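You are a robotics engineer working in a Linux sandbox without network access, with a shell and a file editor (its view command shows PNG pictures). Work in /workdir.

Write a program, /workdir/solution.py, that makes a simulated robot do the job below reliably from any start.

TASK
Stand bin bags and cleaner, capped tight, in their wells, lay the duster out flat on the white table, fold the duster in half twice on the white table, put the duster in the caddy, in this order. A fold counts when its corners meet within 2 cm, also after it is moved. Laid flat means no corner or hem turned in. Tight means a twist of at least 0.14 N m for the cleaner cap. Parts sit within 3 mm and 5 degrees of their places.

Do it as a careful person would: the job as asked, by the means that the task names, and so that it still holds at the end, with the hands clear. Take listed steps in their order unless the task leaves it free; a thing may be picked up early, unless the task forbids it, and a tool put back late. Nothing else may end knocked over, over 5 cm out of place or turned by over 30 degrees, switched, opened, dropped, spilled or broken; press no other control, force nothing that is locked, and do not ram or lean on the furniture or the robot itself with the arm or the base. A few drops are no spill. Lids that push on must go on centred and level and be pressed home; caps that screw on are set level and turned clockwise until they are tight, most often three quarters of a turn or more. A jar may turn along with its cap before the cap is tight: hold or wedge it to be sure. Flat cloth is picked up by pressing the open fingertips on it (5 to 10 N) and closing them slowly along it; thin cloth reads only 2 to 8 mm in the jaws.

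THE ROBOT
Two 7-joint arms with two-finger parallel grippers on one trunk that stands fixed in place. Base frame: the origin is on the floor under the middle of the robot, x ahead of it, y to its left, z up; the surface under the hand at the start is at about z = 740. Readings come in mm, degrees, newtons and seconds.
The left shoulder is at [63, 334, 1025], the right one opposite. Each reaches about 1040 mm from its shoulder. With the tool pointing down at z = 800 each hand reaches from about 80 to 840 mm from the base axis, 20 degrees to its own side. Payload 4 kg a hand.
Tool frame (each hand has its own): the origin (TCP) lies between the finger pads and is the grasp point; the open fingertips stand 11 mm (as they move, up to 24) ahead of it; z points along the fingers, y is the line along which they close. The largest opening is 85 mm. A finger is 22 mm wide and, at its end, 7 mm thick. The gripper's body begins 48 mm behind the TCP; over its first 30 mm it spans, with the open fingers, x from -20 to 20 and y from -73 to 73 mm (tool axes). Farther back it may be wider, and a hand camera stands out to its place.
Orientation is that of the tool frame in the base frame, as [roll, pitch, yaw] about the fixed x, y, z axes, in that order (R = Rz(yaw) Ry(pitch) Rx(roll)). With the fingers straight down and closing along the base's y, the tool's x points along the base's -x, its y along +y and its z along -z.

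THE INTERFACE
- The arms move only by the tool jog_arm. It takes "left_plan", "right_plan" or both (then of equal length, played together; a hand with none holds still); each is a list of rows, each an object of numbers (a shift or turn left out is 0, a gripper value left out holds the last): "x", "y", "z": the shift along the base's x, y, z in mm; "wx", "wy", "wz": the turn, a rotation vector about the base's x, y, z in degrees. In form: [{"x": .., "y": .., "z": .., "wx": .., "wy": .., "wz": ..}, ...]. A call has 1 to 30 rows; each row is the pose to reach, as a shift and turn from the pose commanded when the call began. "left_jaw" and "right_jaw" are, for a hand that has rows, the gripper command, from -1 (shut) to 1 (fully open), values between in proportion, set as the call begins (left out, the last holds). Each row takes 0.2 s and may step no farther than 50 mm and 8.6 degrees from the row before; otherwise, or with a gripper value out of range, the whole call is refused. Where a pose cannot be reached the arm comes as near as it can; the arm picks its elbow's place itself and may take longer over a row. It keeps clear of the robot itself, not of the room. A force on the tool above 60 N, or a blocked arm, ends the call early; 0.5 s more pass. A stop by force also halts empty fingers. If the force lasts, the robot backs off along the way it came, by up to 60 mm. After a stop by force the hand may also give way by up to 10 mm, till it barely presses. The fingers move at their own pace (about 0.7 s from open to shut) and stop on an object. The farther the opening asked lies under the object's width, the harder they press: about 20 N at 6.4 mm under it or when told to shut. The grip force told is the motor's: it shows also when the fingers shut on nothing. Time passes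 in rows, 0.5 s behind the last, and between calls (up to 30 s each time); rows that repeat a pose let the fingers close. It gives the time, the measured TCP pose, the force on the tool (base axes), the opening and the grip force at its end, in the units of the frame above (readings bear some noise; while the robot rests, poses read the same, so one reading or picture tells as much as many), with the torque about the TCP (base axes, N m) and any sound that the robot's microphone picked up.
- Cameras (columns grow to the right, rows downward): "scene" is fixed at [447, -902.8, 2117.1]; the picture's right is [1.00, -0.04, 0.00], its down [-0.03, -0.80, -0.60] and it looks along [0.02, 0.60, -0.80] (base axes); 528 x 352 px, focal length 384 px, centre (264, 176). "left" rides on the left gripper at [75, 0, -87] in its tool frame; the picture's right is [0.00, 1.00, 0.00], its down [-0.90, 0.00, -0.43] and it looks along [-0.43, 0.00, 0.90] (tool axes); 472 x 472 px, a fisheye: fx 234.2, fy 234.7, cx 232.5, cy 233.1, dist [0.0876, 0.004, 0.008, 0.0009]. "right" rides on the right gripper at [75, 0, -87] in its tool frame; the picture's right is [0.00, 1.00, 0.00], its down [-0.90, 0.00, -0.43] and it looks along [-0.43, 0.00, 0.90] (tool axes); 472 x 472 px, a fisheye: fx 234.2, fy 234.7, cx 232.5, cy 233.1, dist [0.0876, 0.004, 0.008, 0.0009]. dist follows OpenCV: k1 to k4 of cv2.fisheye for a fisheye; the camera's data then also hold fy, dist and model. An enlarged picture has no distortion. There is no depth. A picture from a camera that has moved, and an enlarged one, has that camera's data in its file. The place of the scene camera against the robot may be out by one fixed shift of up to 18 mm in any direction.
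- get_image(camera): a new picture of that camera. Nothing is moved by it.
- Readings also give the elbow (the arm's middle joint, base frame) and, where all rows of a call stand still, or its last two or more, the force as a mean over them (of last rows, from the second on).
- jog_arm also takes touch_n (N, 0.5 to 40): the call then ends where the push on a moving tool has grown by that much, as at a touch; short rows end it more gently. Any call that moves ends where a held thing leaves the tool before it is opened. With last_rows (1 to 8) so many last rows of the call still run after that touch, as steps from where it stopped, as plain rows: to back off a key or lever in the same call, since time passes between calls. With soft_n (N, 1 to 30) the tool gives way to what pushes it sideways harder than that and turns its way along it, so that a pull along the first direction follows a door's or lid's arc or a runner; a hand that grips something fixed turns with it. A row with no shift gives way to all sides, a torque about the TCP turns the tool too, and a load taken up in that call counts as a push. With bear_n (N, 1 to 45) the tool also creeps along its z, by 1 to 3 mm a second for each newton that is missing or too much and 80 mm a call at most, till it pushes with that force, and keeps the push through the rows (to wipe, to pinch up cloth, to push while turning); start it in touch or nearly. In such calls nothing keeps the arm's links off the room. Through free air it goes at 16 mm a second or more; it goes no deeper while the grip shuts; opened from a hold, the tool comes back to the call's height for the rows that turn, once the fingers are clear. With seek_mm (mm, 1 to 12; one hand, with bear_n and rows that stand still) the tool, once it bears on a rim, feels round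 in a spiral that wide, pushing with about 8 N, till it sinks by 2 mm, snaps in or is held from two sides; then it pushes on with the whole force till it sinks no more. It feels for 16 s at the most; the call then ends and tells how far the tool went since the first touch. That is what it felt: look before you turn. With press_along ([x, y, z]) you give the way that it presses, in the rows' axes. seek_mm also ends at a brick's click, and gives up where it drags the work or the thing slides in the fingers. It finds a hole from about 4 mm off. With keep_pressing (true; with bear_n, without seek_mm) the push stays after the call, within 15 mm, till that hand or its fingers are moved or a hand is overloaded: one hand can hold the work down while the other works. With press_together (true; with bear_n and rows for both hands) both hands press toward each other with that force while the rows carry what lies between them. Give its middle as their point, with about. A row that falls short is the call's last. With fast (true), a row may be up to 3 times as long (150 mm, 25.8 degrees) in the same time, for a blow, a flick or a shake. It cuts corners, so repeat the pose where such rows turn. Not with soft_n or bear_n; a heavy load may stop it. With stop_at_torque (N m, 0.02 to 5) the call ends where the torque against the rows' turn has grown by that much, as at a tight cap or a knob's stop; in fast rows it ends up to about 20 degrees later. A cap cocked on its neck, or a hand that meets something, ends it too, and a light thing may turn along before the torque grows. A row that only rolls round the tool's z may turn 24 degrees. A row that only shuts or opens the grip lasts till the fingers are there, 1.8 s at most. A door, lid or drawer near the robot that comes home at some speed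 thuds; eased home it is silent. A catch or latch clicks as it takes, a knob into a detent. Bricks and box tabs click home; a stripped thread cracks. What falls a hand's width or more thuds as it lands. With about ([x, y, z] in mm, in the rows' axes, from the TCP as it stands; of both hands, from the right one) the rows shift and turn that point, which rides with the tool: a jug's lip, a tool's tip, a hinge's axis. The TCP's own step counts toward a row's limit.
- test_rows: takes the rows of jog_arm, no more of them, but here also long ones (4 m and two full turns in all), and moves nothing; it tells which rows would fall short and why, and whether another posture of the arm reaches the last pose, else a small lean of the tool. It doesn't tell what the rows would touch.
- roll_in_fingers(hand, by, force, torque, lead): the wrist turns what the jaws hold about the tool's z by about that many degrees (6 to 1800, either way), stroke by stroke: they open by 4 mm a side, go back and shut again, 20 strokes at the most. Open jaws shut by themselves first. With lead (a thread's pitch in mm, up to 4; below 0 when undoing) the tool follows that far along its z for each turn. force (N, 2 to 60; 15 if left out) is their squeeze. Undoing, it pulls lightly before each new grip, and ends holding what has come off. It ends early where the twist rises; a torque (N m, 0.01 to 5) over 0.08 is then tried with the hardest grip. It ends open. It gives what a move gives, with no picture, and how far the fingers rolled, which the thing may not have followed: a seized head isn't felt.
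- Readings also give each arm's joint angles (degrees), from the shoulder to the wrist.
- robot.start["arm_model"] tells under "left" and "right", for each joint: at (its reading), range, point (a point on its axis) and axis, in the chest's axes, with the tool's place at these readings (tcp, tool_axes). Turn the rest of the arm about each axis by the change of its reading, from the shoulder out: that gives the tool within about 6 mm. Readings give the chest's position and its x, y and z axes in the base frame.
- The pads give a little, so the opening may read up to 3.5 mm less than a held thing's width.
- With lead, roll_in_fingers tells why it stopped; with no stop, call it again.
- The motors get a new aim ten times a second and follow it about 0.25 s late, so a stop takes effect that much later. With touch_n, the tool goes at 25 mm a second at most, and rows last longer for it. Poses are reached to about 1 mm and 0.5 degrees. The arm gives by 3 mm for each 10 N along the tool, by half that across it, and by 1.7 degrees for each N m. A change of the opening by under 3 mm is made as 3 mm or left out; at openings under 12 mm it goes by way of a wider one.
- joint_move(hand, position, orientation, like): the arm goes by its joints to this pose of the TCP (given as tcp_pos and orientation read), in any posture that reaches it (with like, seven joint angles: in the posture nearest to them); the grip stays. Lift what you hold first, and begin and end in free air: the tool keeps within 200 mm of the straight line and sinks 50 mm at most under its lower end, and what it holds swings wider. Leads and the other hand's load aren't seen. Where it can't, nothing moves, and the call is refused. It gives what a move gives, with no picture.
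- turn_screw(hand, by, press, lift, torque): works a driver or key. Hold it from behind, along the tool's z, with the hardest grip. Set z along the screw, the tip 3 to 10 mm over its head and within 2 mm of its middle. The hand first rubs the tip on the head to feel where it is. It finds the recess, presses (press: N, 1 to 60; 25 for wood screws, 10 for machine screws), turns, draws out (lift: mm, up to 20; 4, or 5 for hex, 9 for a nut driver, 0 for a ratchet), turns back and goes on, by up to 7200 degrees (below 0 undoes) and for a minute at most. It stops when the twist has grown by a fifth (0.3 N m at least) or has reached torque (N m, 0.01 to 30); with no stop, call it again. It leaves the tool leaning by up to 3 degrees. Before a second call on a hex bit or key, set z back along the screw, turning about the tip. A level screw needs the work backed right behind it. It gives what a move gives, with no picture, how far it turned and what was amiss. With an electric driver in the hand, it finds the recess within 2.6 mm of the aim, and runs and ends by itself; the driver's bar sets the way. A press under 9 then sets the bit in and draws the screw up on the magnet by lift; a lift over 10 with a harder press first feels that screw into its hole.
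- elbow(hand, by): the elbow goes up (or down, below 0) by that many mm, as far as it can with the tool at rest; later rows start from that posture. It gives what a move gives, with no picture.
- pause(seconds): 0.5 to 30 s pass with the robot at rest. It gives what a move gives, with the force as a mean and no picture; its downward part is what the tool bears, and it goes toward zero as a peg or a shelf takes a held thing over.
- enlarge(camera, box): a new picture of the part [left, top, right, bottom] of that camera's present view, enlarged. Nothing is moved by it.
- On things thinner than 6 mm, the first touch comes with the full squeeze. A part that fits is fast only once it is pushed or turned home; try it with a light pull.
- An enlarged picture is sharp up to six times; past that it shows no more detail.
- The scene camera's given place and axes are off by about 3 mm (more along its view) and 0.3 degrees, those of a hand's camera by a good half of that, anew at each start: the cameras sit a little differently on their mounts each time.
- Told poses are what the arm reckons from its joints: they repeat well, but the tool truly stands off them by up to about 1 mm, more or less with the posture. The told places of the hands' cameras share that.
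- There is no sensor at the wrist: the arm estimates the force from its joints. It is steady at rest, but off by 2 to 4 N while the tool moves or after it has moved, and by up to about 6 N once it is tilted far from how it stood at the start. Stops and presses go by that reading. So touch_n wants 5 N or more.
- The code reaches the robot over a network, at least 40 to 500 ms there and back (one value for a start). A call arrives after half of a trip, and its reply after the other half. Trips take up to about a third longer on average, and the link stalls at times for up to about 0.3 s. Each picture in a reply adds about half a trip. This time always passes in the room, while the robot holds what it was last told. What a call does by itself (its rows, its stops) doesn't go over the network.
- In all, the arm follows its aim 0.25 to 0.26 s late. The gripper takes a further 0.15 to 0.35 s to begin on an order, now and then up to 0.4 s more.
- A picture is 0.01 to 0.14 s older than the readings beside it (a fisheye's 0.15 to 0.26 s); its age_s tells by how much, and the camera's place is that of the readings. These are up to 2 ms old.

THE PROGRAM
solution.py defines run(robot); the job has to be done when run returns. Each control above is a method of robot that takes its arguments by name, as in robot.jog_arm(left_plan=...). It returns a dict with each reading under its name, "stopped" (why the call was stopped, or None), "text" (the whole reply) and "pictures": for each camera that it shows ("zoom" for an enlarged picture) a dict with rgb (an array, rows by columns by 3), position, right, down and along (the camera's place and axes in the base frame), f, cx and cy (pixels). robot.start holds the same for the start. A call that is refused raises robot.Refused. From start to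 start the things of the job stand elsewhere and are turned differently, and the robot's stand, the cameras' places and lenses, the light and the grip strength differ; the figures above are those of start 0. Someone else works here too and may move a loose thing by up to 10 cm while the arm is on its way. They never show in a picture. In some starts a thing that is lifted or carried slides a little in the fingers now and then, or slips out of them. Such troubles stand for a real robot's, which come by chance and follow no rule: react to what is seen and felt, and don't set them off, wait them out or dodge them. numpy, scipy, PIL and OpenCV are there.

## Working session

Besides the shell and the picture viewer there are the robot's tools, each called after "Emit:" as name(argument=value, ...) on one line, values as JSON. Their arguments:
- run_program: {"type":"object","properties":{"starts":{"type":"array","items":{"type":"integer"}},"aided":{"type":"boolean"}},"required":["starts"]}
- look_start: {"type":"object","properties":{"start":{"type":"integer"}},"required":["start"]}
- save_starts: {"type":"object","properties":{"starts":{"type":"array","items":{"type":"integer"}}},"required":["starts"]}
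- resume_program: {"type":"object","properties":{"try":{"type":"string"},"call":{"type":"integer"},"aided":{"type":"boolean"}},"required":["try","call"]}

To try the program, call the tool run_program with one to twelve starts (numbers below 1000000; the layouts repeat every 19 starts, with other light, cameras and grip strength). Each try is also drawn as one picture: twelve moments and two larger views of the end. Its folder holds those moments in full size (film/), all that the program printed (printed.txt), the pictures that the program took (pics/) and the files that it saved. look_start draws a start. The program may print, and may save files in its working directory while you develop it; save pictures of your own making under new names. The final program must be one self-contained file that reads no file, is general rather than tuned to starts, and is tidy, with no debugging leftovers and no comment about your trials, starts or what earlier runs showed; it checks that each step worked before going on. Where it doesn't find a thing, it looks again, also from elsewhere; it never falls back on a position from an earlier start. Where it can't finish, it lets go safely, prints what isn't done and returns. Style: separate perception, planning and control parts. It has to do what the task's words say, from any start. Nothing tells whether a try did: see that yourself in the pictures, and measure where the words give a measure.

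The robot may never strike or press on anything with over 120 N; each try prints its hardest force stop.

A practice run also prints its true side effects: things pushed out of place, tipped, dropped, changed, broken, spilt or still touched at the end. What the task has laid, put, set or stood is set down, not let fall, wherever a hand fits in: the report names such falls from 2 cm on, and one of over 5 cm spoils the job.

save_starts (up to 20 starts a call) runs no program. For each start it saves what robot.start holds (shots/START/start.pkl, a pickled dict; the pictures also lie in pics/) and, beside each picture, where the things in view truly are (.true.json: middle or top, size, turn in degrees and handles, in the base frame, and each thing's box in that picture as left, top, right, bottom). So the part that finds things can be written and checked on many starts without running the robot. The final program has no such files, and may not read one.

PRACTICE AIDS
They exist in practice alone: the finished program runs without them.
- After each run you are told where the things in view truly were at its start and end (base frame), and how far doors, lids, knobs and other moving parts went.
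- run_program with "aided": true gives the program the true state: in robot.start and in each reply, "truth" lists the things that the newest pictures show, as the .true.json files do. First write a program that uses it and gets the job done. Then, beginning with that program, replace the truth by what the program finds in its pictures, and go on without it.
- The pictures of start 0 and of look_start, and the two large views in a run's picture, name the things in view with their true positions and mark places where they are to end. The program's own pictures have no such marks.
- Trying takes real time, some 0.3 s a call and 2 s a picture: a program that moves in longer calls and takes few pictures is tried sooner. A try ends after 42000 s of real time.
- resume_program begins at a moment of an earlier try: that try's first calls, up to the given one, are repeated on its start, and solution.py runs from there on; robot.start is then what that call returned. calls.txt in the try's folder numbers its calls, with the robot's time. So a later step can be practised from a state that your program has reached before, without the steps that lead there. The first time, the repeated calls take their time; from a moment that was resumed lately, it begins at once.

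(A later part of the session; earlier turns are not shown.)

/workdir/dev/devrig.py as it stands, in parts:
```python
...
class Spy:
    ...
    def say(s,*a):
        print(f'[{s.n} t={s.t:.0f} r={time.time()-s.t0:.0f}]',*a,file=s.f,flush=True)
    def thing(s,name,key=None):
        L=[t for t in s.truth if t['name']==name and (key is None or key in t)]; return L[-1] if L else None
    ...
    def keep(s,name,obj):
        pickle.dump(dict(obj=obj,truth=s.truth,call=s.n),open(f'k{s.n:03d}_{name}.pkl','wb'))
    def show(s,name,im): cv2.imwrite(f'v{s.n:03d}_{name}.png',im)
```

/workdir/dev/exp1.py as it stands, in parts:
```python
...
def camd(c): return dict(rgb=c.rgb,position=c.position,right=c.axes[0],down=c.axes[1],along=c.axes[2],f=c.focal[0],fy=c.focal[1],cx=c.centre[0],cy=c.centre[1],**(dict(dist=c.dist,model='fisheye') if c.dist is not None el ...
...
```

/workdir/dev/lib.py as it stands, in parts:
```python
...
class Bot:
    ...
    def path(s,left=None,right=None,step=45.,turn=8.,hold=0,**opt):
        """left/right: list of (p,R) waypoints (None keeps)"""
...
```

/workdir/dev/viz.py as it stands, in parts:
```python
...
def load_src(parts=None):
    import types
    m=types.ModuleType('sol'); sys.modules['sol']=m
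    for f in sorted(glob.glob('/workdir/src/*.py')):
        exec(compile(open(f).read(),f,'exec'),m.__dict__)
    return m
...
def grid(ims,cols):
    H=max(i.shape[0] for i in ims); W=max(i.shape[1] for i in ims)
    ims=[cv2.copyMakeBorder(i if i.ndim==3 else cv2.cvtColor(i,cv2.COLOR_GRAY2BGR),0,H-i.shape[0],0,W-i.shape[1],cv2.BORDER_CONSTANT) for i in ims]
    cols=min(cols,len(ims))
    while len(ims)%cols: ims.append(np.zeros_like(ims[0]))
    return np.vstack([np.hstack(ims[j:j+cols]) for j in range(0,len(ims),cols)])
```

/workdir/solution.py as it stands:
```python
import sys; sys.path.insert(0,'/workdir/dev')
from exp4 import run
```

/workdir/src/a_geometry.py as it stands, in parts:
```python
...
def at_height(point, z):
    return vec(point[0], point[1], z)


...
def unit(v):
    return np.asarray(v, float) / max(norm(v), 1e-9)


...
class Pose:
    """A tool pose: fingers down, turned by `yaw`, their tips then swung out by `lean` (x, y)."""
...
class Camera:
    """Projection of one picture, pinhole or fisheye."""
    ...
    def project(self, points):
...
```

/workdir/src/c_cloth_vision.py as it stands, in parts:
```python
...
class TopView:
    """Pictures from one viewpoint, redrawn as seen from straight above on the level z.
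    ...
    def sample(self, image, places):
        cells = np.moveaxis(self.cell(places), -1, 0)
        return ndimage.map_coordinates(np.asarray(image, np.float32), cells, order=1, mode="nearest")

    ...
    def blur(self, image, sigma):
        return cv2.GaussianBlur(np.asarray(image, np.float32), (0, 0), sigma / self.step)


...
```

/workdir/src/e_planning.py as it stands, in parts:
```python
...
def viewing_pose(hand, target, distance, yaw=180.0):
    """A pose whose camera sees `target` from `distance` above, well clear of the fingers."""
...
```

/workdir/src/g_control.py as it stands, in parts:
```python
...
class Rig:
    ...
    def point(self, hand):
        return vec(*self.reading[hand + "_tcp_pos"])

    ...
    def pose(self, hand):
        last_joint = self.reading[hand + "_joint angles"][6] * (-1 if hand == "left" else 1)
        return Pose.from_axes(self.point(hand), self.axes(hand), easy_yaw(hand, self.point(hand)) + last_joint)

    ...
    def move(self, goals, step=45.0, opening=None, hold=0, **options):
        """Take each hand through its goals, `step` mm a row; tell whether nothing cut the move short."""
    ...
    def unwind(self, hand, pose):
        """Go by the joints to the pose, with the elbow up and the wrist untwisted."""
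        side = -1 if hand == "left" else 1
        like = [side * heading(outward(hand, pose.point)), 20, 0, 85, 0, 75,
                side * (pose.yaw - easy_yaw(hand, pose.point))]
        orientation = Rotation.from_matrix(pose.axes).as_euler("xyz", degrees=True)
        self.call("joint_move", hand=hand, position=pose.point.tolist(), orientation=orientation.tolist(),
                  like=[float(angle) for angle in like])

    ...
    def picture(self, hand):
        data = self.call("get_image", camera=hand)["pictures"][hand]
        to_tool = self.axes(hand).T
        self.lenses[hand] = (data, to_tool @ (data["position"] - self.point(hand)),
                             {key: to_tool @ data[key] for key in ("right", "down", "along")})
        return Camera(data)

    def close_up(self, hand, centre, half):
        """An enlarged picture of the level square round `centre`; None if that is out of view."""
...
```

View /workdir/tmp/a.png

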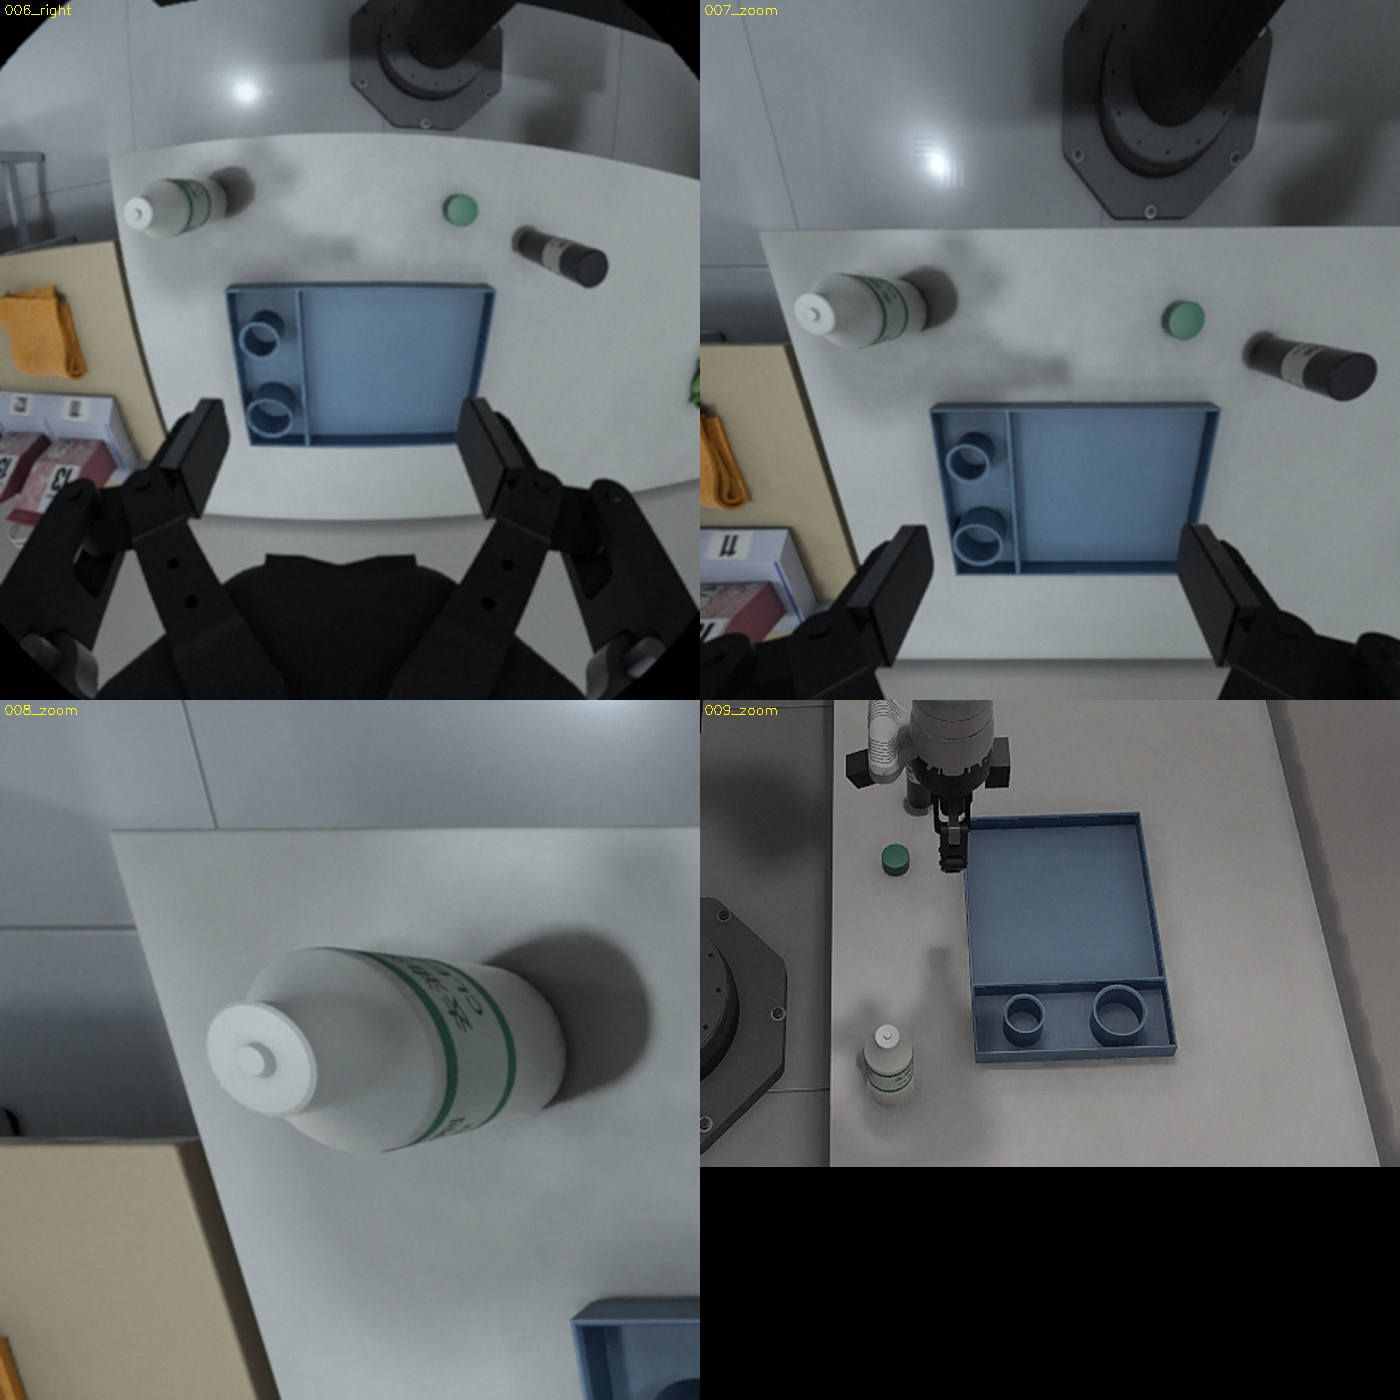

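```bash
cd /workdir; cat > dev/exp5.py <<'E'
from exp4 import *
from exp1 import camd
def over(rig,spy,name,target,dist,half,h='right',yaw=180):
    rig.move({h:[rig.pose(h).at(1000),viewing_pose(h,target,dist,yaw)]},opening=85)
    c=rig.close_up(h,target,half); spy.keep(name,camd(c)); return c
def run(robot):
    spy=Spy(robot); rig=Rig(spy); ims=[]
    try:
        exec(open('/workdir/tmp/trials.py').read(),{**globals(),**locals()})
    except Exception: spy.say(traceback.format_exc())
    if ims: spy.show('own',grid(ims,5))
E
echo "import sys; sys.path.insert(0,'/workdir/dev')
from exp5 import run" > solution.py
cat > tmp/trials.py <<'E'
rig.unwind('right',Pose(vec(430,-300,1050),180)); rig.unwind('left',Pose(vec(430,300,1050),180))
rig.picture('right'); rig.picture('left')
cad=np.array(spy.thing('caddy','centre')['centre'])
over(rig,spy,'caddy',at_height(cad,785),300,170)
over(rig,spy,'small',cad+vec(-50,-108,18),200,50)
over(rig,spy,'large',cad+vec(50,-108,18),200,50)
spy.keep('wells',camd(rig.close_up('right',cad+vec(0,-108,18),(120,50))))
rig.move({'right':Pose(cad+vec(0,60,130),180)})
spy.keep('wells_oblique',camd(rig.close_up('right',cad+vec(0,-108,0),(120,70))))
for n,z in (('cleaner bottle',880),('cleaner cap',761),('bin bag roll',860)):
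    p=at_height(spy.thing(n)['centre'],z); over(rig,spy,n.split()[-1],p,170,40)
    rig.move({'right':[rig.pose('right').at(950),Pose(at_height(p+vec(110,0,0),z+30 if z>800 else 830),180,vec(-25,0))]})
    spy.keep(n.split()[-1]+'_side',camd(rig.picture('right')))
E
```

```text
(no output)
```

Emit:
run_program(starts=[18], aided=true)

```text
start 18: the program ran to its end; ended at 41 s after 25 calls; force stops 0; side effects: none; picture: runs/022_start18/film.png
truly, at the start (base frame, mm): cleaner bottle middle [392.0, -294.0, 810.0], turned 120.0 degrees; bin bag roll middle [402.0, -70.0, 800.0], turned -179.0 degrees; cleaner cap middle [363.0, -468.0, 750.0], turned -158.0 degrees; duster middle [605.0, 329.0, 758.0], its own corners [[485.0, 289.0, 763.0], [594.0, 242.0, 748.0], [757.0, 299.0, 753.0], [633.0, 481.0, 743.0]], 39% lying open; white table top [590.0, 40.0, 740.0], turned -90.0 degrees; caddy top [570.0, -230.0, 744.0], turned -90.0 degrees; caddy middle [570.0, -270.0, 762.0], turned -90.0 degrees
truly, at the end (base frame, mm): cleaner bottle middle [392.0, -294.0, 810.0], turned 120.0 degrees; bin bag roll middle [402.0, -70.0, 800.0], turned -179.0 degrees; cleaner cap middle [363.0, -468.0, 750.0], turned -158.0 degrees; duster middle [605.0, 329.0, 758.0], its own corners [[485.0, 289.0, 763.0], [594.0, 242.0, 748.0], [757.0, 299.0, 753.0], [633.0, 481.0, 743.0]], 39% lying open; white table top [590.0, 40.0, 740.0], turned -90.0 degrees; caddy top [570.0, -230.0, 744.0], turned -90.0 degrees; caddy middle [570.0, -270.0, 762.0], turned -90.0 degrees
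```

```bash
cd /workdir; cat runs/022_start18/log.txt | cut -c1-200; python3 - <<'E'
import glob,pickle,cv2,sys
sys.path.insert(0,'dev')
from viz import *
ims=[]
for f in sorted(glob.glob('runs/022_start18/k*.pkl')):
    d=pickle.load(open(f,'rb'))['obj']; im=d['rgb'][...,::-1].copy(); print(f,im.shape,d['f'],d['position'])
    s=480/max(im.shape[:2]); im=cv2.resize(im,None,fx=s,fy=s,interpolation=cv2.INTER_AREA); cv2.putText(im,f.split('/')[-1],(4,14),0,0.5,(0,255,255),1); ims.append(im)
cv2.imwrite('tmp/a.png',grid(ims,4))
E
```

```text
    c1 t=8.5 joint_move hand=right |r n=0 p=[430.0,-299.9,1050.2] f=[-0.2,0.4,0.7] tz=0.03 o=85.2 g=0.2 j=[-4,10,-11,95,2,75,-6] # [[485,289,763],[594,242,748],[757,299,753],[633,481,743]] open=0.39 t
    c2 t=17.1 joint_move hand=left |l n=0 p=[430.3,300.7,1050.5] f=[-0.4,-1.9,1.2] tz=0.07 o=85.2 g=0.0 j=[-2,10,-7,95,1,75,-5] # [[485,289,763],[594,242,748],[757,299,753],[633,481,743]] open=0.39 to
    c5 t=18.8 jog_arm right_jaw=1.0 |r n=4 p=[495.2,-269.8,998.1] f=[-0.4,0.2,0.3] tz=-0.06 o=85.2 g=0.1 j=[2,21,-8,90,3,70,-11] # [[485,289,763],[594,242,748],[757,299,753],[633,481,743]] open=0.39 t
    c7 t=20.4 jog_arm right_jaw=1.0 |r n=5 p=[444.4,-378.6,892.4] f=[0.2,0.2,1.5] tz=0.22 o=85.2 g=0.1 j=[-12,22,-6,111,3,47,5] # [[485,289,763],[594,242,748],[757,299,753],[633,481,743]] open=0.39 to
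    c9 t=22.5 jog_arm right_jaw=1.0 |r n=7 p=[545.7,-377.2,893.6] f=[0.2,0.4,0.2] tz=0.08 o=85.2 g=0.0 j=[-9,33,-5,91,3,56,3] # [[485,289,763],[594,242,748],[757,299,753],[633,481,743]] open=0.39 top=
    c12 t=24.0 jog_arm  |r n=4 p=[570.0,-210.8,891.8] f=[0.0,-1.6,0.3] tz=0.07 o=85.2 g=0.1 j=[10,37,-4,83,3,60,-16] # [[485,289,763],[594,242,748],[757,299,753],[633,481,743]] open=0.39 top=802
    c14 t=26.6 jog_arm right_jaw=1.0 |r n=9 p=[315.9,-294.1,962.4] f=[-0.3,0.0,0.4] tz=0.05 o=85.2 g=0.0 j=[3,0,-4,124,0,57,-7] # [[485,289,763],[594,242,748],[757,299,753],[633,481,743]] open=0.39 to
    c16 t=28.4 jog_arm  |r n=6 p=[502.6,-293.4,910.7] f=[-1.3,0.1,1.2] tz=-0.02 o=85.2 g=0.1 j=[2,44,-3,72,0,89,-5] # [[485,289,763],[594,242,748],[757,299,753],[633,481,743]] open=0.39 top=802
    c18 t=31.2 jog_arm right_jaw=1.0 |r n=10 p=[288.0,-468.3,844.4] f=[0.1,0.2,-0.4] tz=-0.15 o=85.2 g=0.0 j=[-32,16,0,136,-1,28,33] # [[485,289,763],[594,242,748],[757,299,753],[633,481,743]] open=0.
    c20 t=34.2 jog_arm  |r n=8 p=[472.7,-468.2,830.5] f=[-0.9,0.3,0.5] tz=-0.13 o=85.2 g=0.0 j=[-14,48,0,80,6,76,11] # [[485,289,763],[594,242,748],[757,299,753],[633,481,743]] open=0.39 top=802
    c22 t=38.6 jog_arm right_jaw=1.0 |r n=14 p=[328.2,-70.4,942.1] f=[-0.1,-0.8,0.4] tz=-0.04 o=85.2 g=0.1 j=[32,17,-14,108,5,56,-49] # [[485,289,763],[594,242,748],[757,299,753],[633,481,743]] open=0
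    c24 t=41.2 jog_arm  |r n=6 p=[510.9,-68.9,889.9] f=[-0.4,-0.4,0.7] tz=0.05 o=85.2 g=0.1 j=[20,54,-12,55,-2,93,-28] # [[485,289,763],[594,242,748],[757,299,753],[633,481,743]] open=0.39 top=802
runs/022_start18/k006_caddy.pkl (472, 472, 3) 285.5 [ 569.9 -270.  1085.5]
runs/022_start18/k008_small.pkl (472, 472, 3) 722.2 [ 518.6 -378.5  980.1]
runs/022_start18/k010_large.pkl (472, 472, 3) 730.2 [ 620.1 -377.2  980.8]
runs/022_start18/k011_wells.pkl (472, 472, 3) 367.1 [ 620.  -377.4  980.5]
runs/022_start18/k013_wells_oblique.pkl (472, 472, 3) 359.7 [ 644.  -209.8  979.1]
runs/022_start18/k015_bottle.pkl (472, 472, 3) 759.0 [ 390.5 -293.6 1049.8]
runs/022_start18/k017_bottle_side.pkl (472, 472, 3) 234.2 [ 607.7 -293.4  958.3]
runs/022_start18/k019_cap.pkl (472, 472, 3) 789.4 [ 361.6 -468.6  932.3]
runs/022_start18/k021_cap_side.pkl (472, 472, 3) 234.2 [ 577.3 -468.1  878.1]
runs/022_start18/k023_roll.pkl (472, 472, 3) 771.6 [ 403.   -70.5 1029.3]
runs/022_start18/k025_roll_side.pkl (472, 472, 3) 234.2 [615.  -68.9 938.2]
```

View /workdir/tmp/a.png

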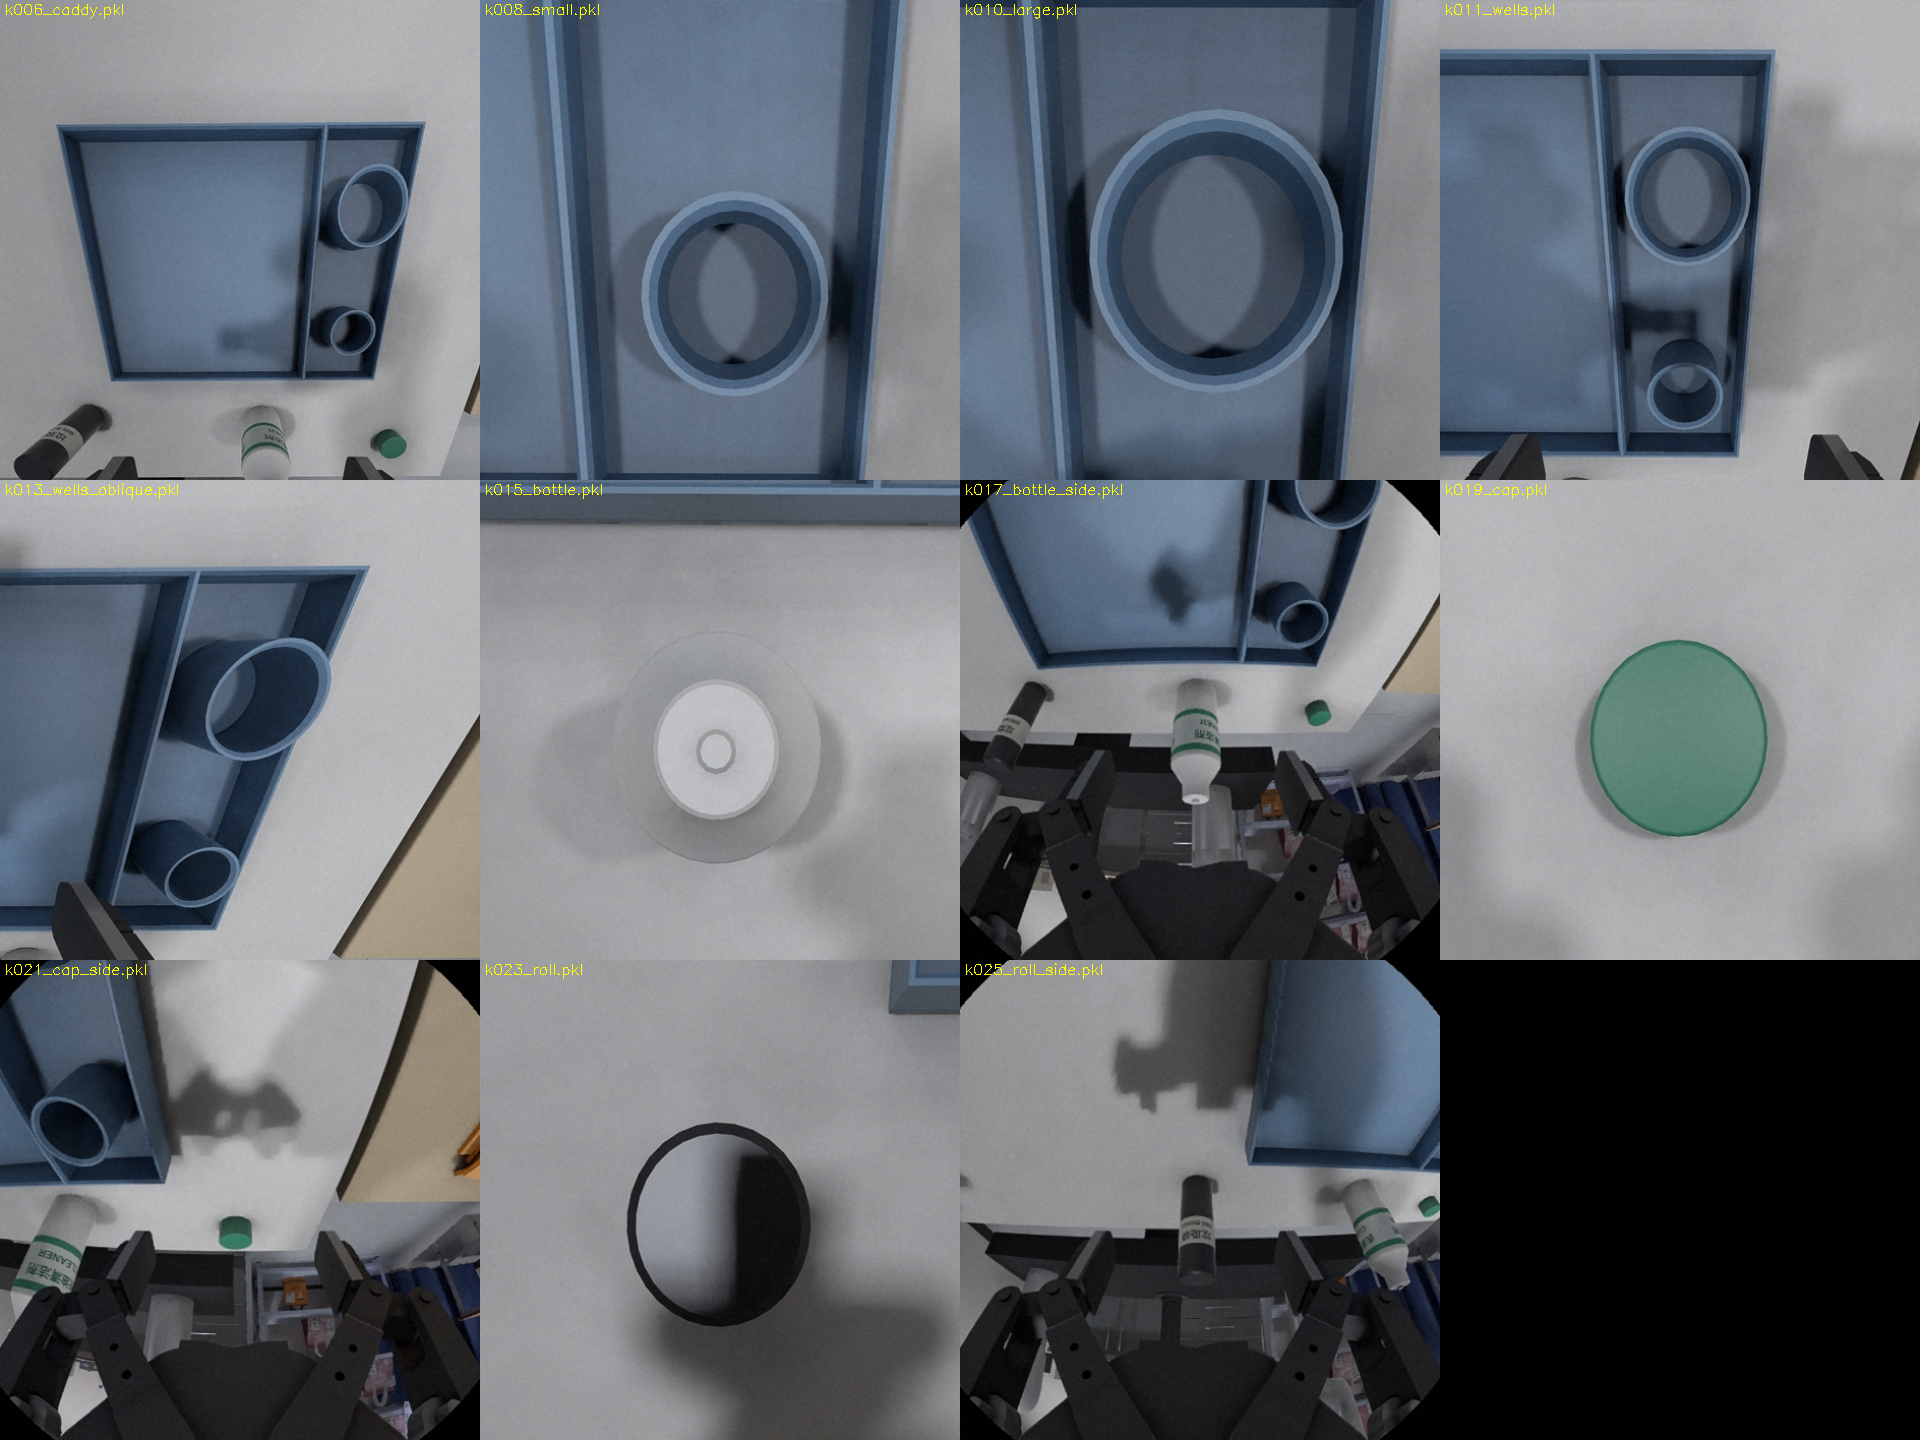

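```bash
cd /workdir; cat > tmp/meas.py <<'E'
import glob,pickle,cv2,sys
sys.path.insert(0,'dev')
from viz import *
S=load_src(); globals().update({k:v for k,v in S.__dict__.items() if not k.startswith('__')})
C={f.split('/')[-1][5:-4]:Camera(pickle.load(open(f,'rb'))['obj']) for f in sorted(glob.glob('runs/022_start18/k*.pkl'))}
def ringscore(cam,x,y,z,r,w=3):
    g=cv2.GaussianBlur(cam.rgb.astype(np.float32).mean(-1),(0,0),0.6); a=np.linspace(0,2*np.pi,180,endpoint=False)
    def s(rr):
        p=cam.project(np.stack([x+rr*np.cos(a),y+rr*np.sin(a),0*a+z],1)); return ndimage.map_coordinates(g,p[:,::-1].T,order=1,mode='nearest')
    return np.mean(np.tanh((s(r+0.5)-s(r-0.5))/15)+np.tanh((s(r+w-0.5)-s(r+w+0.5))/15))
for nm,cams,x0 in (('small',['small','wells','wells_oblique','caddy'],[520,-379,795,20]),('large',['large','wells','wells_oblique','caddy'],[620,-379,805,28])):
    best=None
    for z in range(785,815,3):
      for r in (-1,0,1):
        res=optimize.minimize(lambda p:-sum(ringscore(C[c],*p) for c in cams),[x0[0],x0[1],z,x0[3]+r],method='Nelder-Mead',options=dict(initial_simplex=np.array([x0[0],x0[1],z,x0[3]+r])+np.vstack([np.zeros(4),np.eye(4)*1.5]),maxfev=200))
        if best is None or res.fun<best.fun: best=res
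    print(nm,best.x.round(1),best.fun)
# side elevation of the bottle / cap / roll
ims=[]
for nm,cam,p in (('bottle','bottle_side',(392,-294)),('bottle','cap_side',(392,-294)),('bottle','roll_side',(392,-294)),('cap','cap_side',(363,-468))):
    cam=C[cam]; v=unit(np.array(p)-cam.position[:2]); s=vec(-v[1],v[0])
    zz,uu=np.mgrid[900:730:-0.25,-45:45:0.25]; P=np.dstack([p[0]+s[0]*uu,p[1]+s[1]*uu,zz])
    px=cam.project(P).astype(np.float32); im=cv2.remap(cam.rgb[...,::-1].copy(),px[...,0],px[...,1],cv2.INTER_CUBIC)
    for z in range(740,900,10): cv2.line(im,(0,(900-z)*4),(20,(900-z)*4),(0,0,255),1); cv2.putText(im,str(z),(22,(900-z)*4+4),0,0.35,(0,0,255),1)
    ims.append(im)
cv2.imwrite('tmp/a.png',grid(ims,4))
for nm,p,z in (('bottle',(392,-294),874),('cap',(363,-468),761),('roll',(402,-70),860)):
    v=TopView([C[nm]],p,30,z,0.1); g=v.rgb.mean(-1); a=np.linspace(0,2*np.pi,90,endpoint=False); rr=np.arange(2,28,0.25)
    gy,gx=np.gradient(v.blur(g,0.2)); m=np.hypot(gx,gy)
    def sc(q): return -np.tanh(v.sample(m,np.stack([q[0]+q[2]*np.cos(a),q[1]+q[2]*np.sin(a)],1))/2).mean()
    out=[]
    for r in np.arange(3,22,1.0):
        res=min((optimize.minimize(sc,[p[0]+dx,p[1]+dy,r],method='Nelder-Mead',options=dict(initial_simplex=np.array([p[0]+dx,p[1]+dy,r])+np.vstack([np.zeros(3),np.eye(3)*.5]))) for dx in(-1,1) for dy in (-1,1)),key=lambda r:r.fun)
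        if res.fun<-0.3: out.append((tuple(res.x.round(1).tolist()),round(float(res.fun),2)))
    print(nm,sorted(set(out),key=lambda t:t[0][2]))
E
python3 tmp/meas.py
```

```text
small [ 515.2 -382.   785.8   19.9] -5.499528884887695
large [ 621.3 -381.6  786.5   26.9] -4.653379917144775
bottle [((392.0, -294.2, 3.6), -0.91), ((392.4, -292.9, 3.6), -0.91), ((392.6, -293.2, 3.6), -0.92), ((392.0, -293.5, 4.1), -1.0), ((392.0, -293.5, 11.9), -0.99), ((391.5, -293.1, 12.4), -0.85), ((392.6, -293.2, 12.4), -0.84), ((392.0, -293.5, 12.9), -0.97), ((391.7, -293.6, 21.3), -0.66)]
cap [((360.7, -468.7, 14.1), -0.45), ((363.1, -467.4, 16.7), -0.97), ((363.8, -467.8, 16.8), -0.96), ((363.7, -467.4, 17.0), -1.0), ((362.3, -466.1, 17.8), -0.66), ((362.1, -467.8, 20.0), -0.44), ((362.8, -467.6, 20.0), -0.43)]
roll [((408.3, -72.7, 0.0), -0.99), ((410.0, -73.0, -0.0), -0.99), ((407.5, -72.8, 0.0), -0.98), ((400.4, -65.5, 7.7), -0.49), ((400.7, -68.4, 8.7), -0.35), ((400.8, -68.7, 11.4), -0.33), ((400.0, -66.1, 12.3), -0.48), ((402.3, -69.6, 16.0), -0.81), ((402.1, -70.7, 16.9), -0.8), ((402.4, -69.5, 17.9), -1.0)]
```

View /workdir/tmp/a.png

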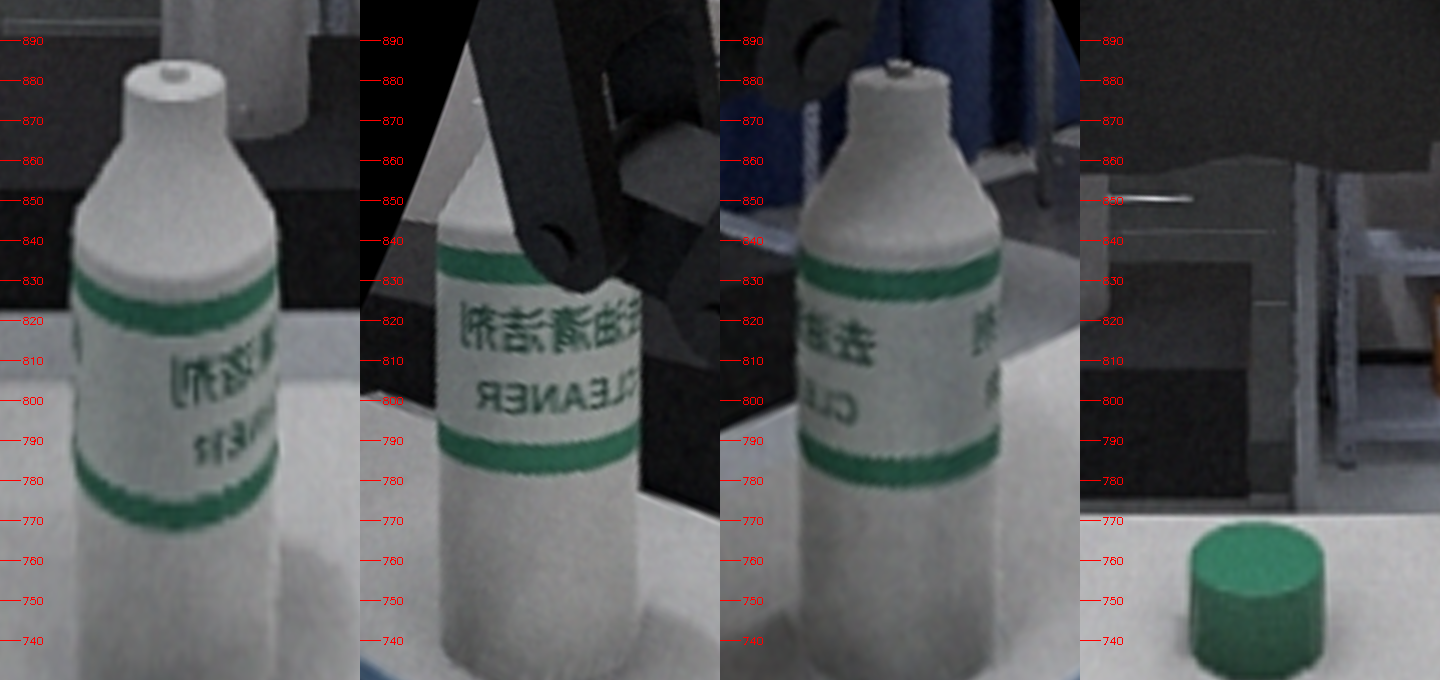

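```bash
cd /workdir; cat > tmp/trials.py <<'E'
rig.unwind('right',Pose(vec(430,-300,1050),180)); rig.unwind('left',Pose(vec(430,300,1050),180))
spy.keep('home_right',camd(rig.picture('right'))); spy.keep('home_left',camd(rig.picture('left')))
spy.keep('homez_right',camd(rig.close_up('right',vec(480,-300,740),(260,350)))); spy.keep('homez_left',camd(rig.close_up('left',vec(480,300,740),(260,400))))
tab=np.array(spy.thing('white table')['top'])
for k,dy in enumerate((-430,-180)):
    over(rig,spy,f'near{k}',vec(tab[0]-240,tab[1]+dy,740),330,200)
    spy.keep(f'nearfish{k}',camd(rig.picture('right')))
if spy.no==18:
    for yaw,o in ((180,34),(270,34),(270,85)):
        rig.move({'right':Pose(vec(480,-250,950),yaw)},opening=o,hold=3)
        rig.move({'left':[Pose(vec(480,250,1020),90),Pose(vec(480,60,1020),90,vec(0,-100))]})
        spy.keep(f'hand{yaw}_{o}',dict(cam=camd(Camera(spy.enlarge(camera='left',box=[100,60,370,330])['pictures']['zoom'])),tcp=rig.point('right')))
        rig.move({'left':[Pose(vec(480,250,1020),90)]})
E
```

```text
(no output)
```

Emit:
run_program(starts=[18,0,1,2,3,4,5,6,7,8], aided=true)

```text
start 18: the program ran to its end; ended at 51 s after 24 calls; force stops 0; side effects: none; picture: runs/023_start18/film.png
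truly, at the start (base frame, mm): cleaner bottle middle [392.0, -294.0, 810.0], turned 120.0 degrees; bin bag roll middle [402.0, -70.0, 800.0], turned -179.0 degrees; cleaner cap middle [363.0, -468.0, 750.0], turned -158.0 degrees; duster middle [605.0, 329.0, 758.0], its own corners [[485.0, 289.0, 763.0], [594.0, 242.0, 748.0], [757.0, 299.0, 753.0], [633.0, 481.0, 743.0]], 39% lying open; white table top [590.0, 40.0, 740.0], turned -90.0 degrees; caddy top [570.0, -230.0, 744.0], turned -90.0 degrees; caddy middle [570.0, -270.0, 762.0], turned -90.0 degrees
truly, at the end (base frame, mm): cleaner bottle middle [392.0, -294.0, 810.0], turned 120.0 degrees; bin bag roll middle [402.0, -70.0, 800.0], turned -179.0 degrees; cleaner cap middle [363.0, -468.0, 750.0], turned -158.0 degrees; duster middle [605.0, 329.0, 758.0], its own corners [[485.0, 289.0, 763.0], [594.0, 242.0, 748.0], [757.0, 299.0, 753.0], [633.0, 481.0, 743.0]], 39% lying open; white table top [590.0, 40.0, 740.0], turned -90.0 degrees; caddy top [570.0, -230.0, 744.0], turned -90.0 degrees; caddy middle [570.0, -270.0, 762.0], turned -90.0 degrees

start 0: the program ran to its end; ended at 23 s after 12 calls; force stops 0; side effects: none; picture: runs/023_start0/film.png
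truly, at the start (base frame, mm): cleaner bottle middle [416.0, -391.0, 810.0], turned 164.0 degrees; bin bag roll middle [462.0, -21.0, 800.0], turned -177.0 degrees; cleaner cap middle [428.0, -115.0, 750.0], turned 123.0 degrees; duster middle [631.0, 435.0, 761.0], its own corners [[515.0, 393.0, 761.0], [624.0, 345.0, 748.0], [640.0, 396.0, 794.0], [670.0, 582.0, 743.0]], 31% lying open; white table top [640.0, 90.0, 740.0], turned -90.0 degrees; caddy top [620.0, -180.0, 744.0], turned -90.0 degrees; caddy middle [620.0, -220.0, 762.0], turned -90.0 degrees
truly, at the end (base frame, mm): cleaner bottle middle [416.0, -391.0, 810.0], turned 164.0 degrees; bin bag roll middle [462.0, -21.0, 800.0], turned -177.0 degrees; cleaner cap middle [428.0, -115.0, 750.0], turned 123.0 degrees; duster middle [631.0, 435.0, 761.0], its own corners [[515.0, 393.0, 761.0], [624.0, 345.0, 748.0], [640.0, 396.0, 794.0], [670.0, 582.0, 743.0]], 31% lying open; white table top [640.0, 90.0, 740.0], turned -90.0 degrees; caddy top [620.0, -180.0, 744.0], turned -90.0 degrees; caddy middle [620.0, -220.0, 762.0], turned -90.0 degrees

start 1: the program ran to its end; ended at 25 s after 12 calls; force stops 0; side effects: none; picture: runs/023_start1/film.png
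truly, at the start (base frame, mm): cleaner bottle middle [336.0, -506.0, 810.0], turned 162.0 degrees; bin bag roll middle [316.0, -121.0, 800.0], turned 118.0 degrees; cleaner cap middle [328.0, -226.0, 750.0], turned -66.0 degrees; duster middle [457.0, 269.0, 761.0], its own corners [[342.0, 227.0, 769.0], [453.0, 182.0, 748.0], [472.0, 230.0, 788.0], [485.0, 421.0, 743.0]], 31% lying open; white table top [540.0, -60.0, 740.0], turned -90.0 degrees; caddy top [520.0, -330.0, 744.0], turned -90.0 degrees; rag middle [471.0, -829.0, 752.0], its own corners [[425.0, -764.0, 743.0], [420.0, -775.0, 749.0], [398.0, -780.0, 743.0], [413.0, -769.0, 758.0]], 31% lying open; order thirteen bag middle [660.0, -800.0, 868.0], turned -87.0 degrees; order fifteen bag middle [660.0, -925.0, 868.0], turned -85.0 degrees
truly, at the end (base frame, mm): cleaner bottle middle [336.0, -506.0, 810.0], turned 162.0 degrees; bin bag roll middle [316.0, -121.0, 800.0], turned 118.0 degrees; cleaner cap middle [328.0, -226.0, 750.0], turned -66.0 degrees; duster middle [457.0, 269.0, 761.0], its own corners [[342.0, 227.0, 769.0], [453.0, 182.0, 748.0], [472.0, 230.0, 788.0], [485.0, 421.0, 743.0]], 31% lying open; white table top [540.0, -60.0, 740.0], turned -90.0 degrees; caddy top [520.0, -330.0, 744.0], turned -90.0 degrees; caddy middle [520.0, -370.0, 762.0], turned -90.0 degrees

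start 2: the program ran to its end; ended at 22 s after 12 calls; force stops 0; side effects: none; picture: runs/023_start2/film.png
truly, at the start (base frame, mm): cleaner bottle middle [352.0, -329.0, 810.0], turned -67.0 degrees; bin bag roll middle [316.0, -453.0, 800.0], turned 58.0 degrees; cleaner cap middle [359.0, -180.0, 750.0], turned 40.0 degrees; duster middle [439.0, 295.0, 760.0], its own corners [[356.0, 382.0, 752.0], [387.0, 206.0, 746.0], [418.0, 232.0, 792.0], [533.0, 409.0, 743.0]], 34% lying open; white table top [540.0, 40.0, 740.0], turned -90.0 degrees; caddy top [520.0, -230.0, 744.0], turned -90.0 degrees; caddy middle [520.0, -270.0, 762.0], turned -90.0 degrees
truly, at the end (base frame, mm): cleaner bottle middle [352.0, -329.0, 810.0], turned -67.0 degrees; bin bag roll middle [316.0, -453.0, 800.0], turned 58.0 degrees; cleaner cap middle [359.0, -180.0, 750.0], turned 40.0 degrees; duster middle [439.0, 295.0, 760.0], its own corners [[356.0, 382.0, 752.0], [387.0, 206.0, 746.0], [418.0, 232.0, 792.0], [533.0, 409.0, 743.0]], 34% lying open; white table top [540.0, 40.0, 740.0], turned -90.0 degrees; caddy top [520.0, -230.0, 744.0], turned -90.0 degrees; caddy middle [520.0, -270.0, 762.0], turned -90.0 degrees

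start 3: the program ran to its end; ended at 24 s after 12 calls; force stops 0; side effects: none; picture: runs/023_start3/film.png
truly, at the start (base frame, mm): cleaner bottle middle [306.0, -490.0, 810.0], turned -30.0 degrees; bin bag roll middle [300.0, -104.0, 800.0], turned 133.0 degrees; cleaner cap middle [272.0, -233.0, 750.0], turned 137.0 degrees; duster middle [369.0, 335.0, 761.0], its own corners [[269.0, 266.0, 758.0], [385.0, 249.0, 749.0], [390.0, 304.0, 790.0], [366.0, 487.0, 743.0]], 32% lying open; white table top [490.0, 40.0, 740.0], turned -90.0 degrees; caddy top [470.0, -230.0, 744.0], turned -90.0 degrees; caddy middle [470.0, -270.0, 762.0], turned -90.0 degrees
truly, at the end (base frame, mm): cleaner bottle middle [306.0, -490.0, 810.0], turned -30.0 degrees; bin bag roll middle [300.0, -104.0, 800.0], turned 133.0 degrees; cleaner cap middle [272.0, -233.0, 750.0], turned 137.0 degrees; duster middle [369.0, 335.0, 761.0], its own corners [[269.0, 266.0, 758.0], [385.0, 249.0, 749.0], [390.0, 304.0, 790.0], [366.0, 487.0, 743.0]], 32% lying open; white table top [490.0, 40.0, 740.0], turned -90.0 degrees; caddy top [470.0, -230.0, 744.0], turned -90.0 degrees; caddy middle [470.0, -270.0, 762.0], turned -90.0 degrees

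start 4: the program ran to its end; ended at 22 s after 12 calls; force stops 0; side effects: none; picture: runs/023_start4/film.png
truly, at the start (base frame, mm): cleaner bottle middle [441.0, -301.0, 810.0], turned -83.0 degrees; bin bag roll middle [455.0, -72.0, 800.0], turned -163.0 degrees; cleaner cap middle [479.0, -210.0, 750.0], turned 174.0 degrees; duster middle [691.0, 376.0, 760.0], its own corners [[586.0, 439.0, 751.0], [661.0, 276.0, 745.0], [685.0, 309.0, 791.0], [766.0, 504.0, 743.0]], 33% lying open; white table top [690.0, 40.0, 740.0], turned -90.0 degrees; caddy top [670.0, -230.0, 744.0], turned -90.0 degrees; caddy middle [670.0, -270.0, 762.0], turned -90.0 degrees
truly, at the end (base frame, mm): cleaner bottle middle [441.0, -301.0, 810.0], turned -83.0 degrees; bin bag roll middle [455.0, -72.0, 800.0], turned -163.0 degrees; cleaner cap middle [479.0, -210.0, 750.0], turned 174.0 degrees; duster middle [691.0, 376.0, 760.0], its own corners [[586.0, 439.0, 751.0], [661.0, 276.0, 745.0], [685.0, 309.0, 791.0], [766.0, 504.0, 743.0]], 33% lying open; white table top [690.0, 40.0, 740.0], turned -90.0 degrees; caddy top [670.0, -230.0, 744.0], turned -90.0 degrees; caddy middle [670.0, -270.0, 762.0], turned -90.0 degrees

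start 5: the program ran to its end; ended at 21 s after 12 calls; force stops 0; side effects: none; picture: runs/023_start5/film.png
truly, at the start (base frame, mm): cleaner bottle middle [438.0, -538.0, 810.0], turned -85.0 degrees; bin bag roll middle [459.0, -314.0, 800.0], turned -133.0 degrees; cleaner cap middle [410.0, -116.0, 750.0], turned -6.0 degrees; duster middle [589.0, 292.0, 761.0], its own corners [[483.0, 233.0, 760.0], [598.0, 205.0, 748.0], [610.0, 256.0, 786.0], [594.0, 445.0, 743.0]], 31% lying open; white table top [640.0, -60.0, 740.0], turned -90.0 degrees; caddy top [620.0, -330.0, 744.0], turned -90.0 degrees; rag middle [571.0, -829.0, 752.0], its own corners [[525.0, -764.0, 743.0], [520.0, -775.0, 749.0], [498.0, -780.0, 743.0], [513.0, -769.0, 758.0]], 31% lying open
truly, at the end (base frame, mm): cleaner bottle middle [438.0, -538.0, 810.0], turned -85.0 degrees; bin bag roll middle [459.0, -314.0, 800.0], turned -133.0 degrees; cleaner cap middle [410.0, -116.0, 750.0], turned -6.0 degrees; duster middle [589.0, 292.0, 761.0], its own corners [[483.0, 233.0, 760.0], [598.0, 205.0, 748.0], [610.0, 256.0, 786.0], [594.0, 445.0, 743.0]], 31% lying open; white table top [640.0, -60.0, 740.0], turned -90.0 degrees; caddy top [620.0, -330.0, 744.0], turned -90.0 degrees; caddy middle [620.0, -370.0, 762.0], turned -90.0 degrees

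start 6: the program ran to its end; ended at 23 s after 12 calls; force stops 0; side effects: none; picture: runs/023_start6/film.png
truly, at the start (base frame, mm): cleaner bottle middle [465.0, -279.0, 810.0], turned -141.0 degrees; bin bag roll middle [503.0, -60.0, 800.0], turned 11.0 degrees; cleaner cap middle [614.0, -504.0, 750.0], turned 117.0 degrees; duster middle [602.0, 275.0, 761.0], its own corners [[485.0, 328.0, 746.0], [567.0, 188.0, 746.0], [575.0, 216.0, 805.0], [674.0, 410.0, 745.0]], 32% lying open; white table top [690.0, 40.0, 740.0], turned -90.0 degrees; caddy top [670.0, -230.0, 744.0], turned -90.0 degrees; caddy middle [670.0, -270.0, 762.0], turned -90.0 degrees
truly, at the end (base frame, mm): cleaner bottle middle [465.0, -279.0, 810.0], turned -141.0 degrees; bin bag roll middle [503.0, -60.0, 800.0], turned 11.0 degrees; cleaner cap middle [614.0, -504.0, 750.0], turned 117.0 degrees; duster middle [602.0, 275.0, 761.0], its own corners [[485.0, 328.0, 746.0], [567.0, 188.0, 746.0], [575.0, 216.0, 805.0], [674.0, 410.0, 745.0]], 32% lying open; white table top [690.0, 40.0, 740.0], turned -90.0 degrees; caddy top [670.0, -230.0, 744.0], turned -90.0 degrees; caddy middle [670.0, -270.0, 762.0], turned -90.0 degrees

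start 7: the program ran to its end; ended at 22 s after 12 calls; force stops 0; side effects: none; picture: runs/023_start7/film.png
truly, at the start (base frame, mm): cleaner bottle middle [335.0, -418.0, 810.0], turned -114.0 degrees; bin bag roll middle [322.0, -544.0, 800.0], turned -122.0 degrees; cleaner cap middle [288.0, -191.0, 750.0], turned 10.0 degrees; duster middle [534.0, 286.0, 759.0], its own corners [[409.0, 329.0, 746.0], [502.0, 195.0, 746.0], [526.0, 220.0, 791.0], [599.0, 426.0, 743.0]], 33% lying open; white table top [540.0, -60.0, 740.0], turned -90.0 degrees; caddy top [520.0, -330.0, 744.0], turned -90.0 degrees; rag middle [471.0, -829.0, 752.0], its own corners [[425.0, -764.0, 743.0], [420.0, -775.0, 749.0], [398.0, -780.0, 743.0], [413.0, -769.0, 758.0]], 31% lying open; order thirteen bag middle [660.0, -800.0, 868.0], turned -87.0 degrees; order fifteen bag middle [660.0, -925.0, 868.0], turned -85.0 degrees
truly, at the end (base frame, mm): cleaner bottle middle [335.0, -418.0, 810.0], turned -114.0 degrees; bin bag roll middle [322.0, -544.0, 800.0], turned -122.0 degrees; cleaner cap middle [288.0, -191.0, 750.0], turned 10.0 degrees; duster middle [534.0, 286.0, 759.0], its own corners [[409.0, 329.0, 746.0], [502.0, 195.0, 746.0], [526.0, 220.0, 791.0], [599.0, 426.0, 743.0]], 33% lying open; white table top [540.0, -60.0, 740.0], turned -90.0 degrees; caddy top [520.0, -330.0, 744.0], turned -90.0 degrees; caddy middle [520.0, -370.0, 762.0], turned -90.0 degrees

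start 8: the program ran to its end; ended at 24 s after 12 calls; force stops 0; side effects: none; picture: runs/023_start8/film.png
truly, at the start (base frame, mm): cleaner bottle middle [283.0, -24.0, 810.0], turned -94.0 degrees; bin bag roll middle [290.0, -178.0, 800.0], turned 156.0 degrees; cleaner cap middle [294.0, -351.0, 750.0], turned 98.0 degrees; duster middle [404.0, 339.0, 761.0], its own corners [[302.0, 273.0, 759.0], [417.0, 252.0, 749.0], [422.0, 303.0, 792.0], [407.0, 491.0, 743.0]], 31% lying open; white table top [490.0, 40.0, 740.0], turned -90.0 degrees; caddy top [470.0, -230.0, 744.0], turned -90.0 degrees; caddy middle [470.0, -270.0, 762.0], turned -90.0 degrees
truly, at the end (base frame, mm): cleaner bottle middle [283.0, -24.0, 810.0], turned -94.0 degrees; bin bag roll middle [290.0, -178.0, 800.0], turned 156.0 degrees; cleaner cap middle [294.0, -351.0, 750.0], turned 98.0 degrees; duster middle [404.0, 339.0, 761.0], its own corners [[302.0, 273.0, 759.0], [417.0, 252.0, 749.0], [422.0, 303.0, 792.0], [407.0, 491.0, 743.0]], 31% lying open; white table top [490.0, 40.0, 740.0], turned -90.0 degrees; caddy top [470.0, -230.0, 744.0], turned -90.0 degrees; caddy middle [470.0, -270.0, 762.0], turned -90.0 degrees
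```

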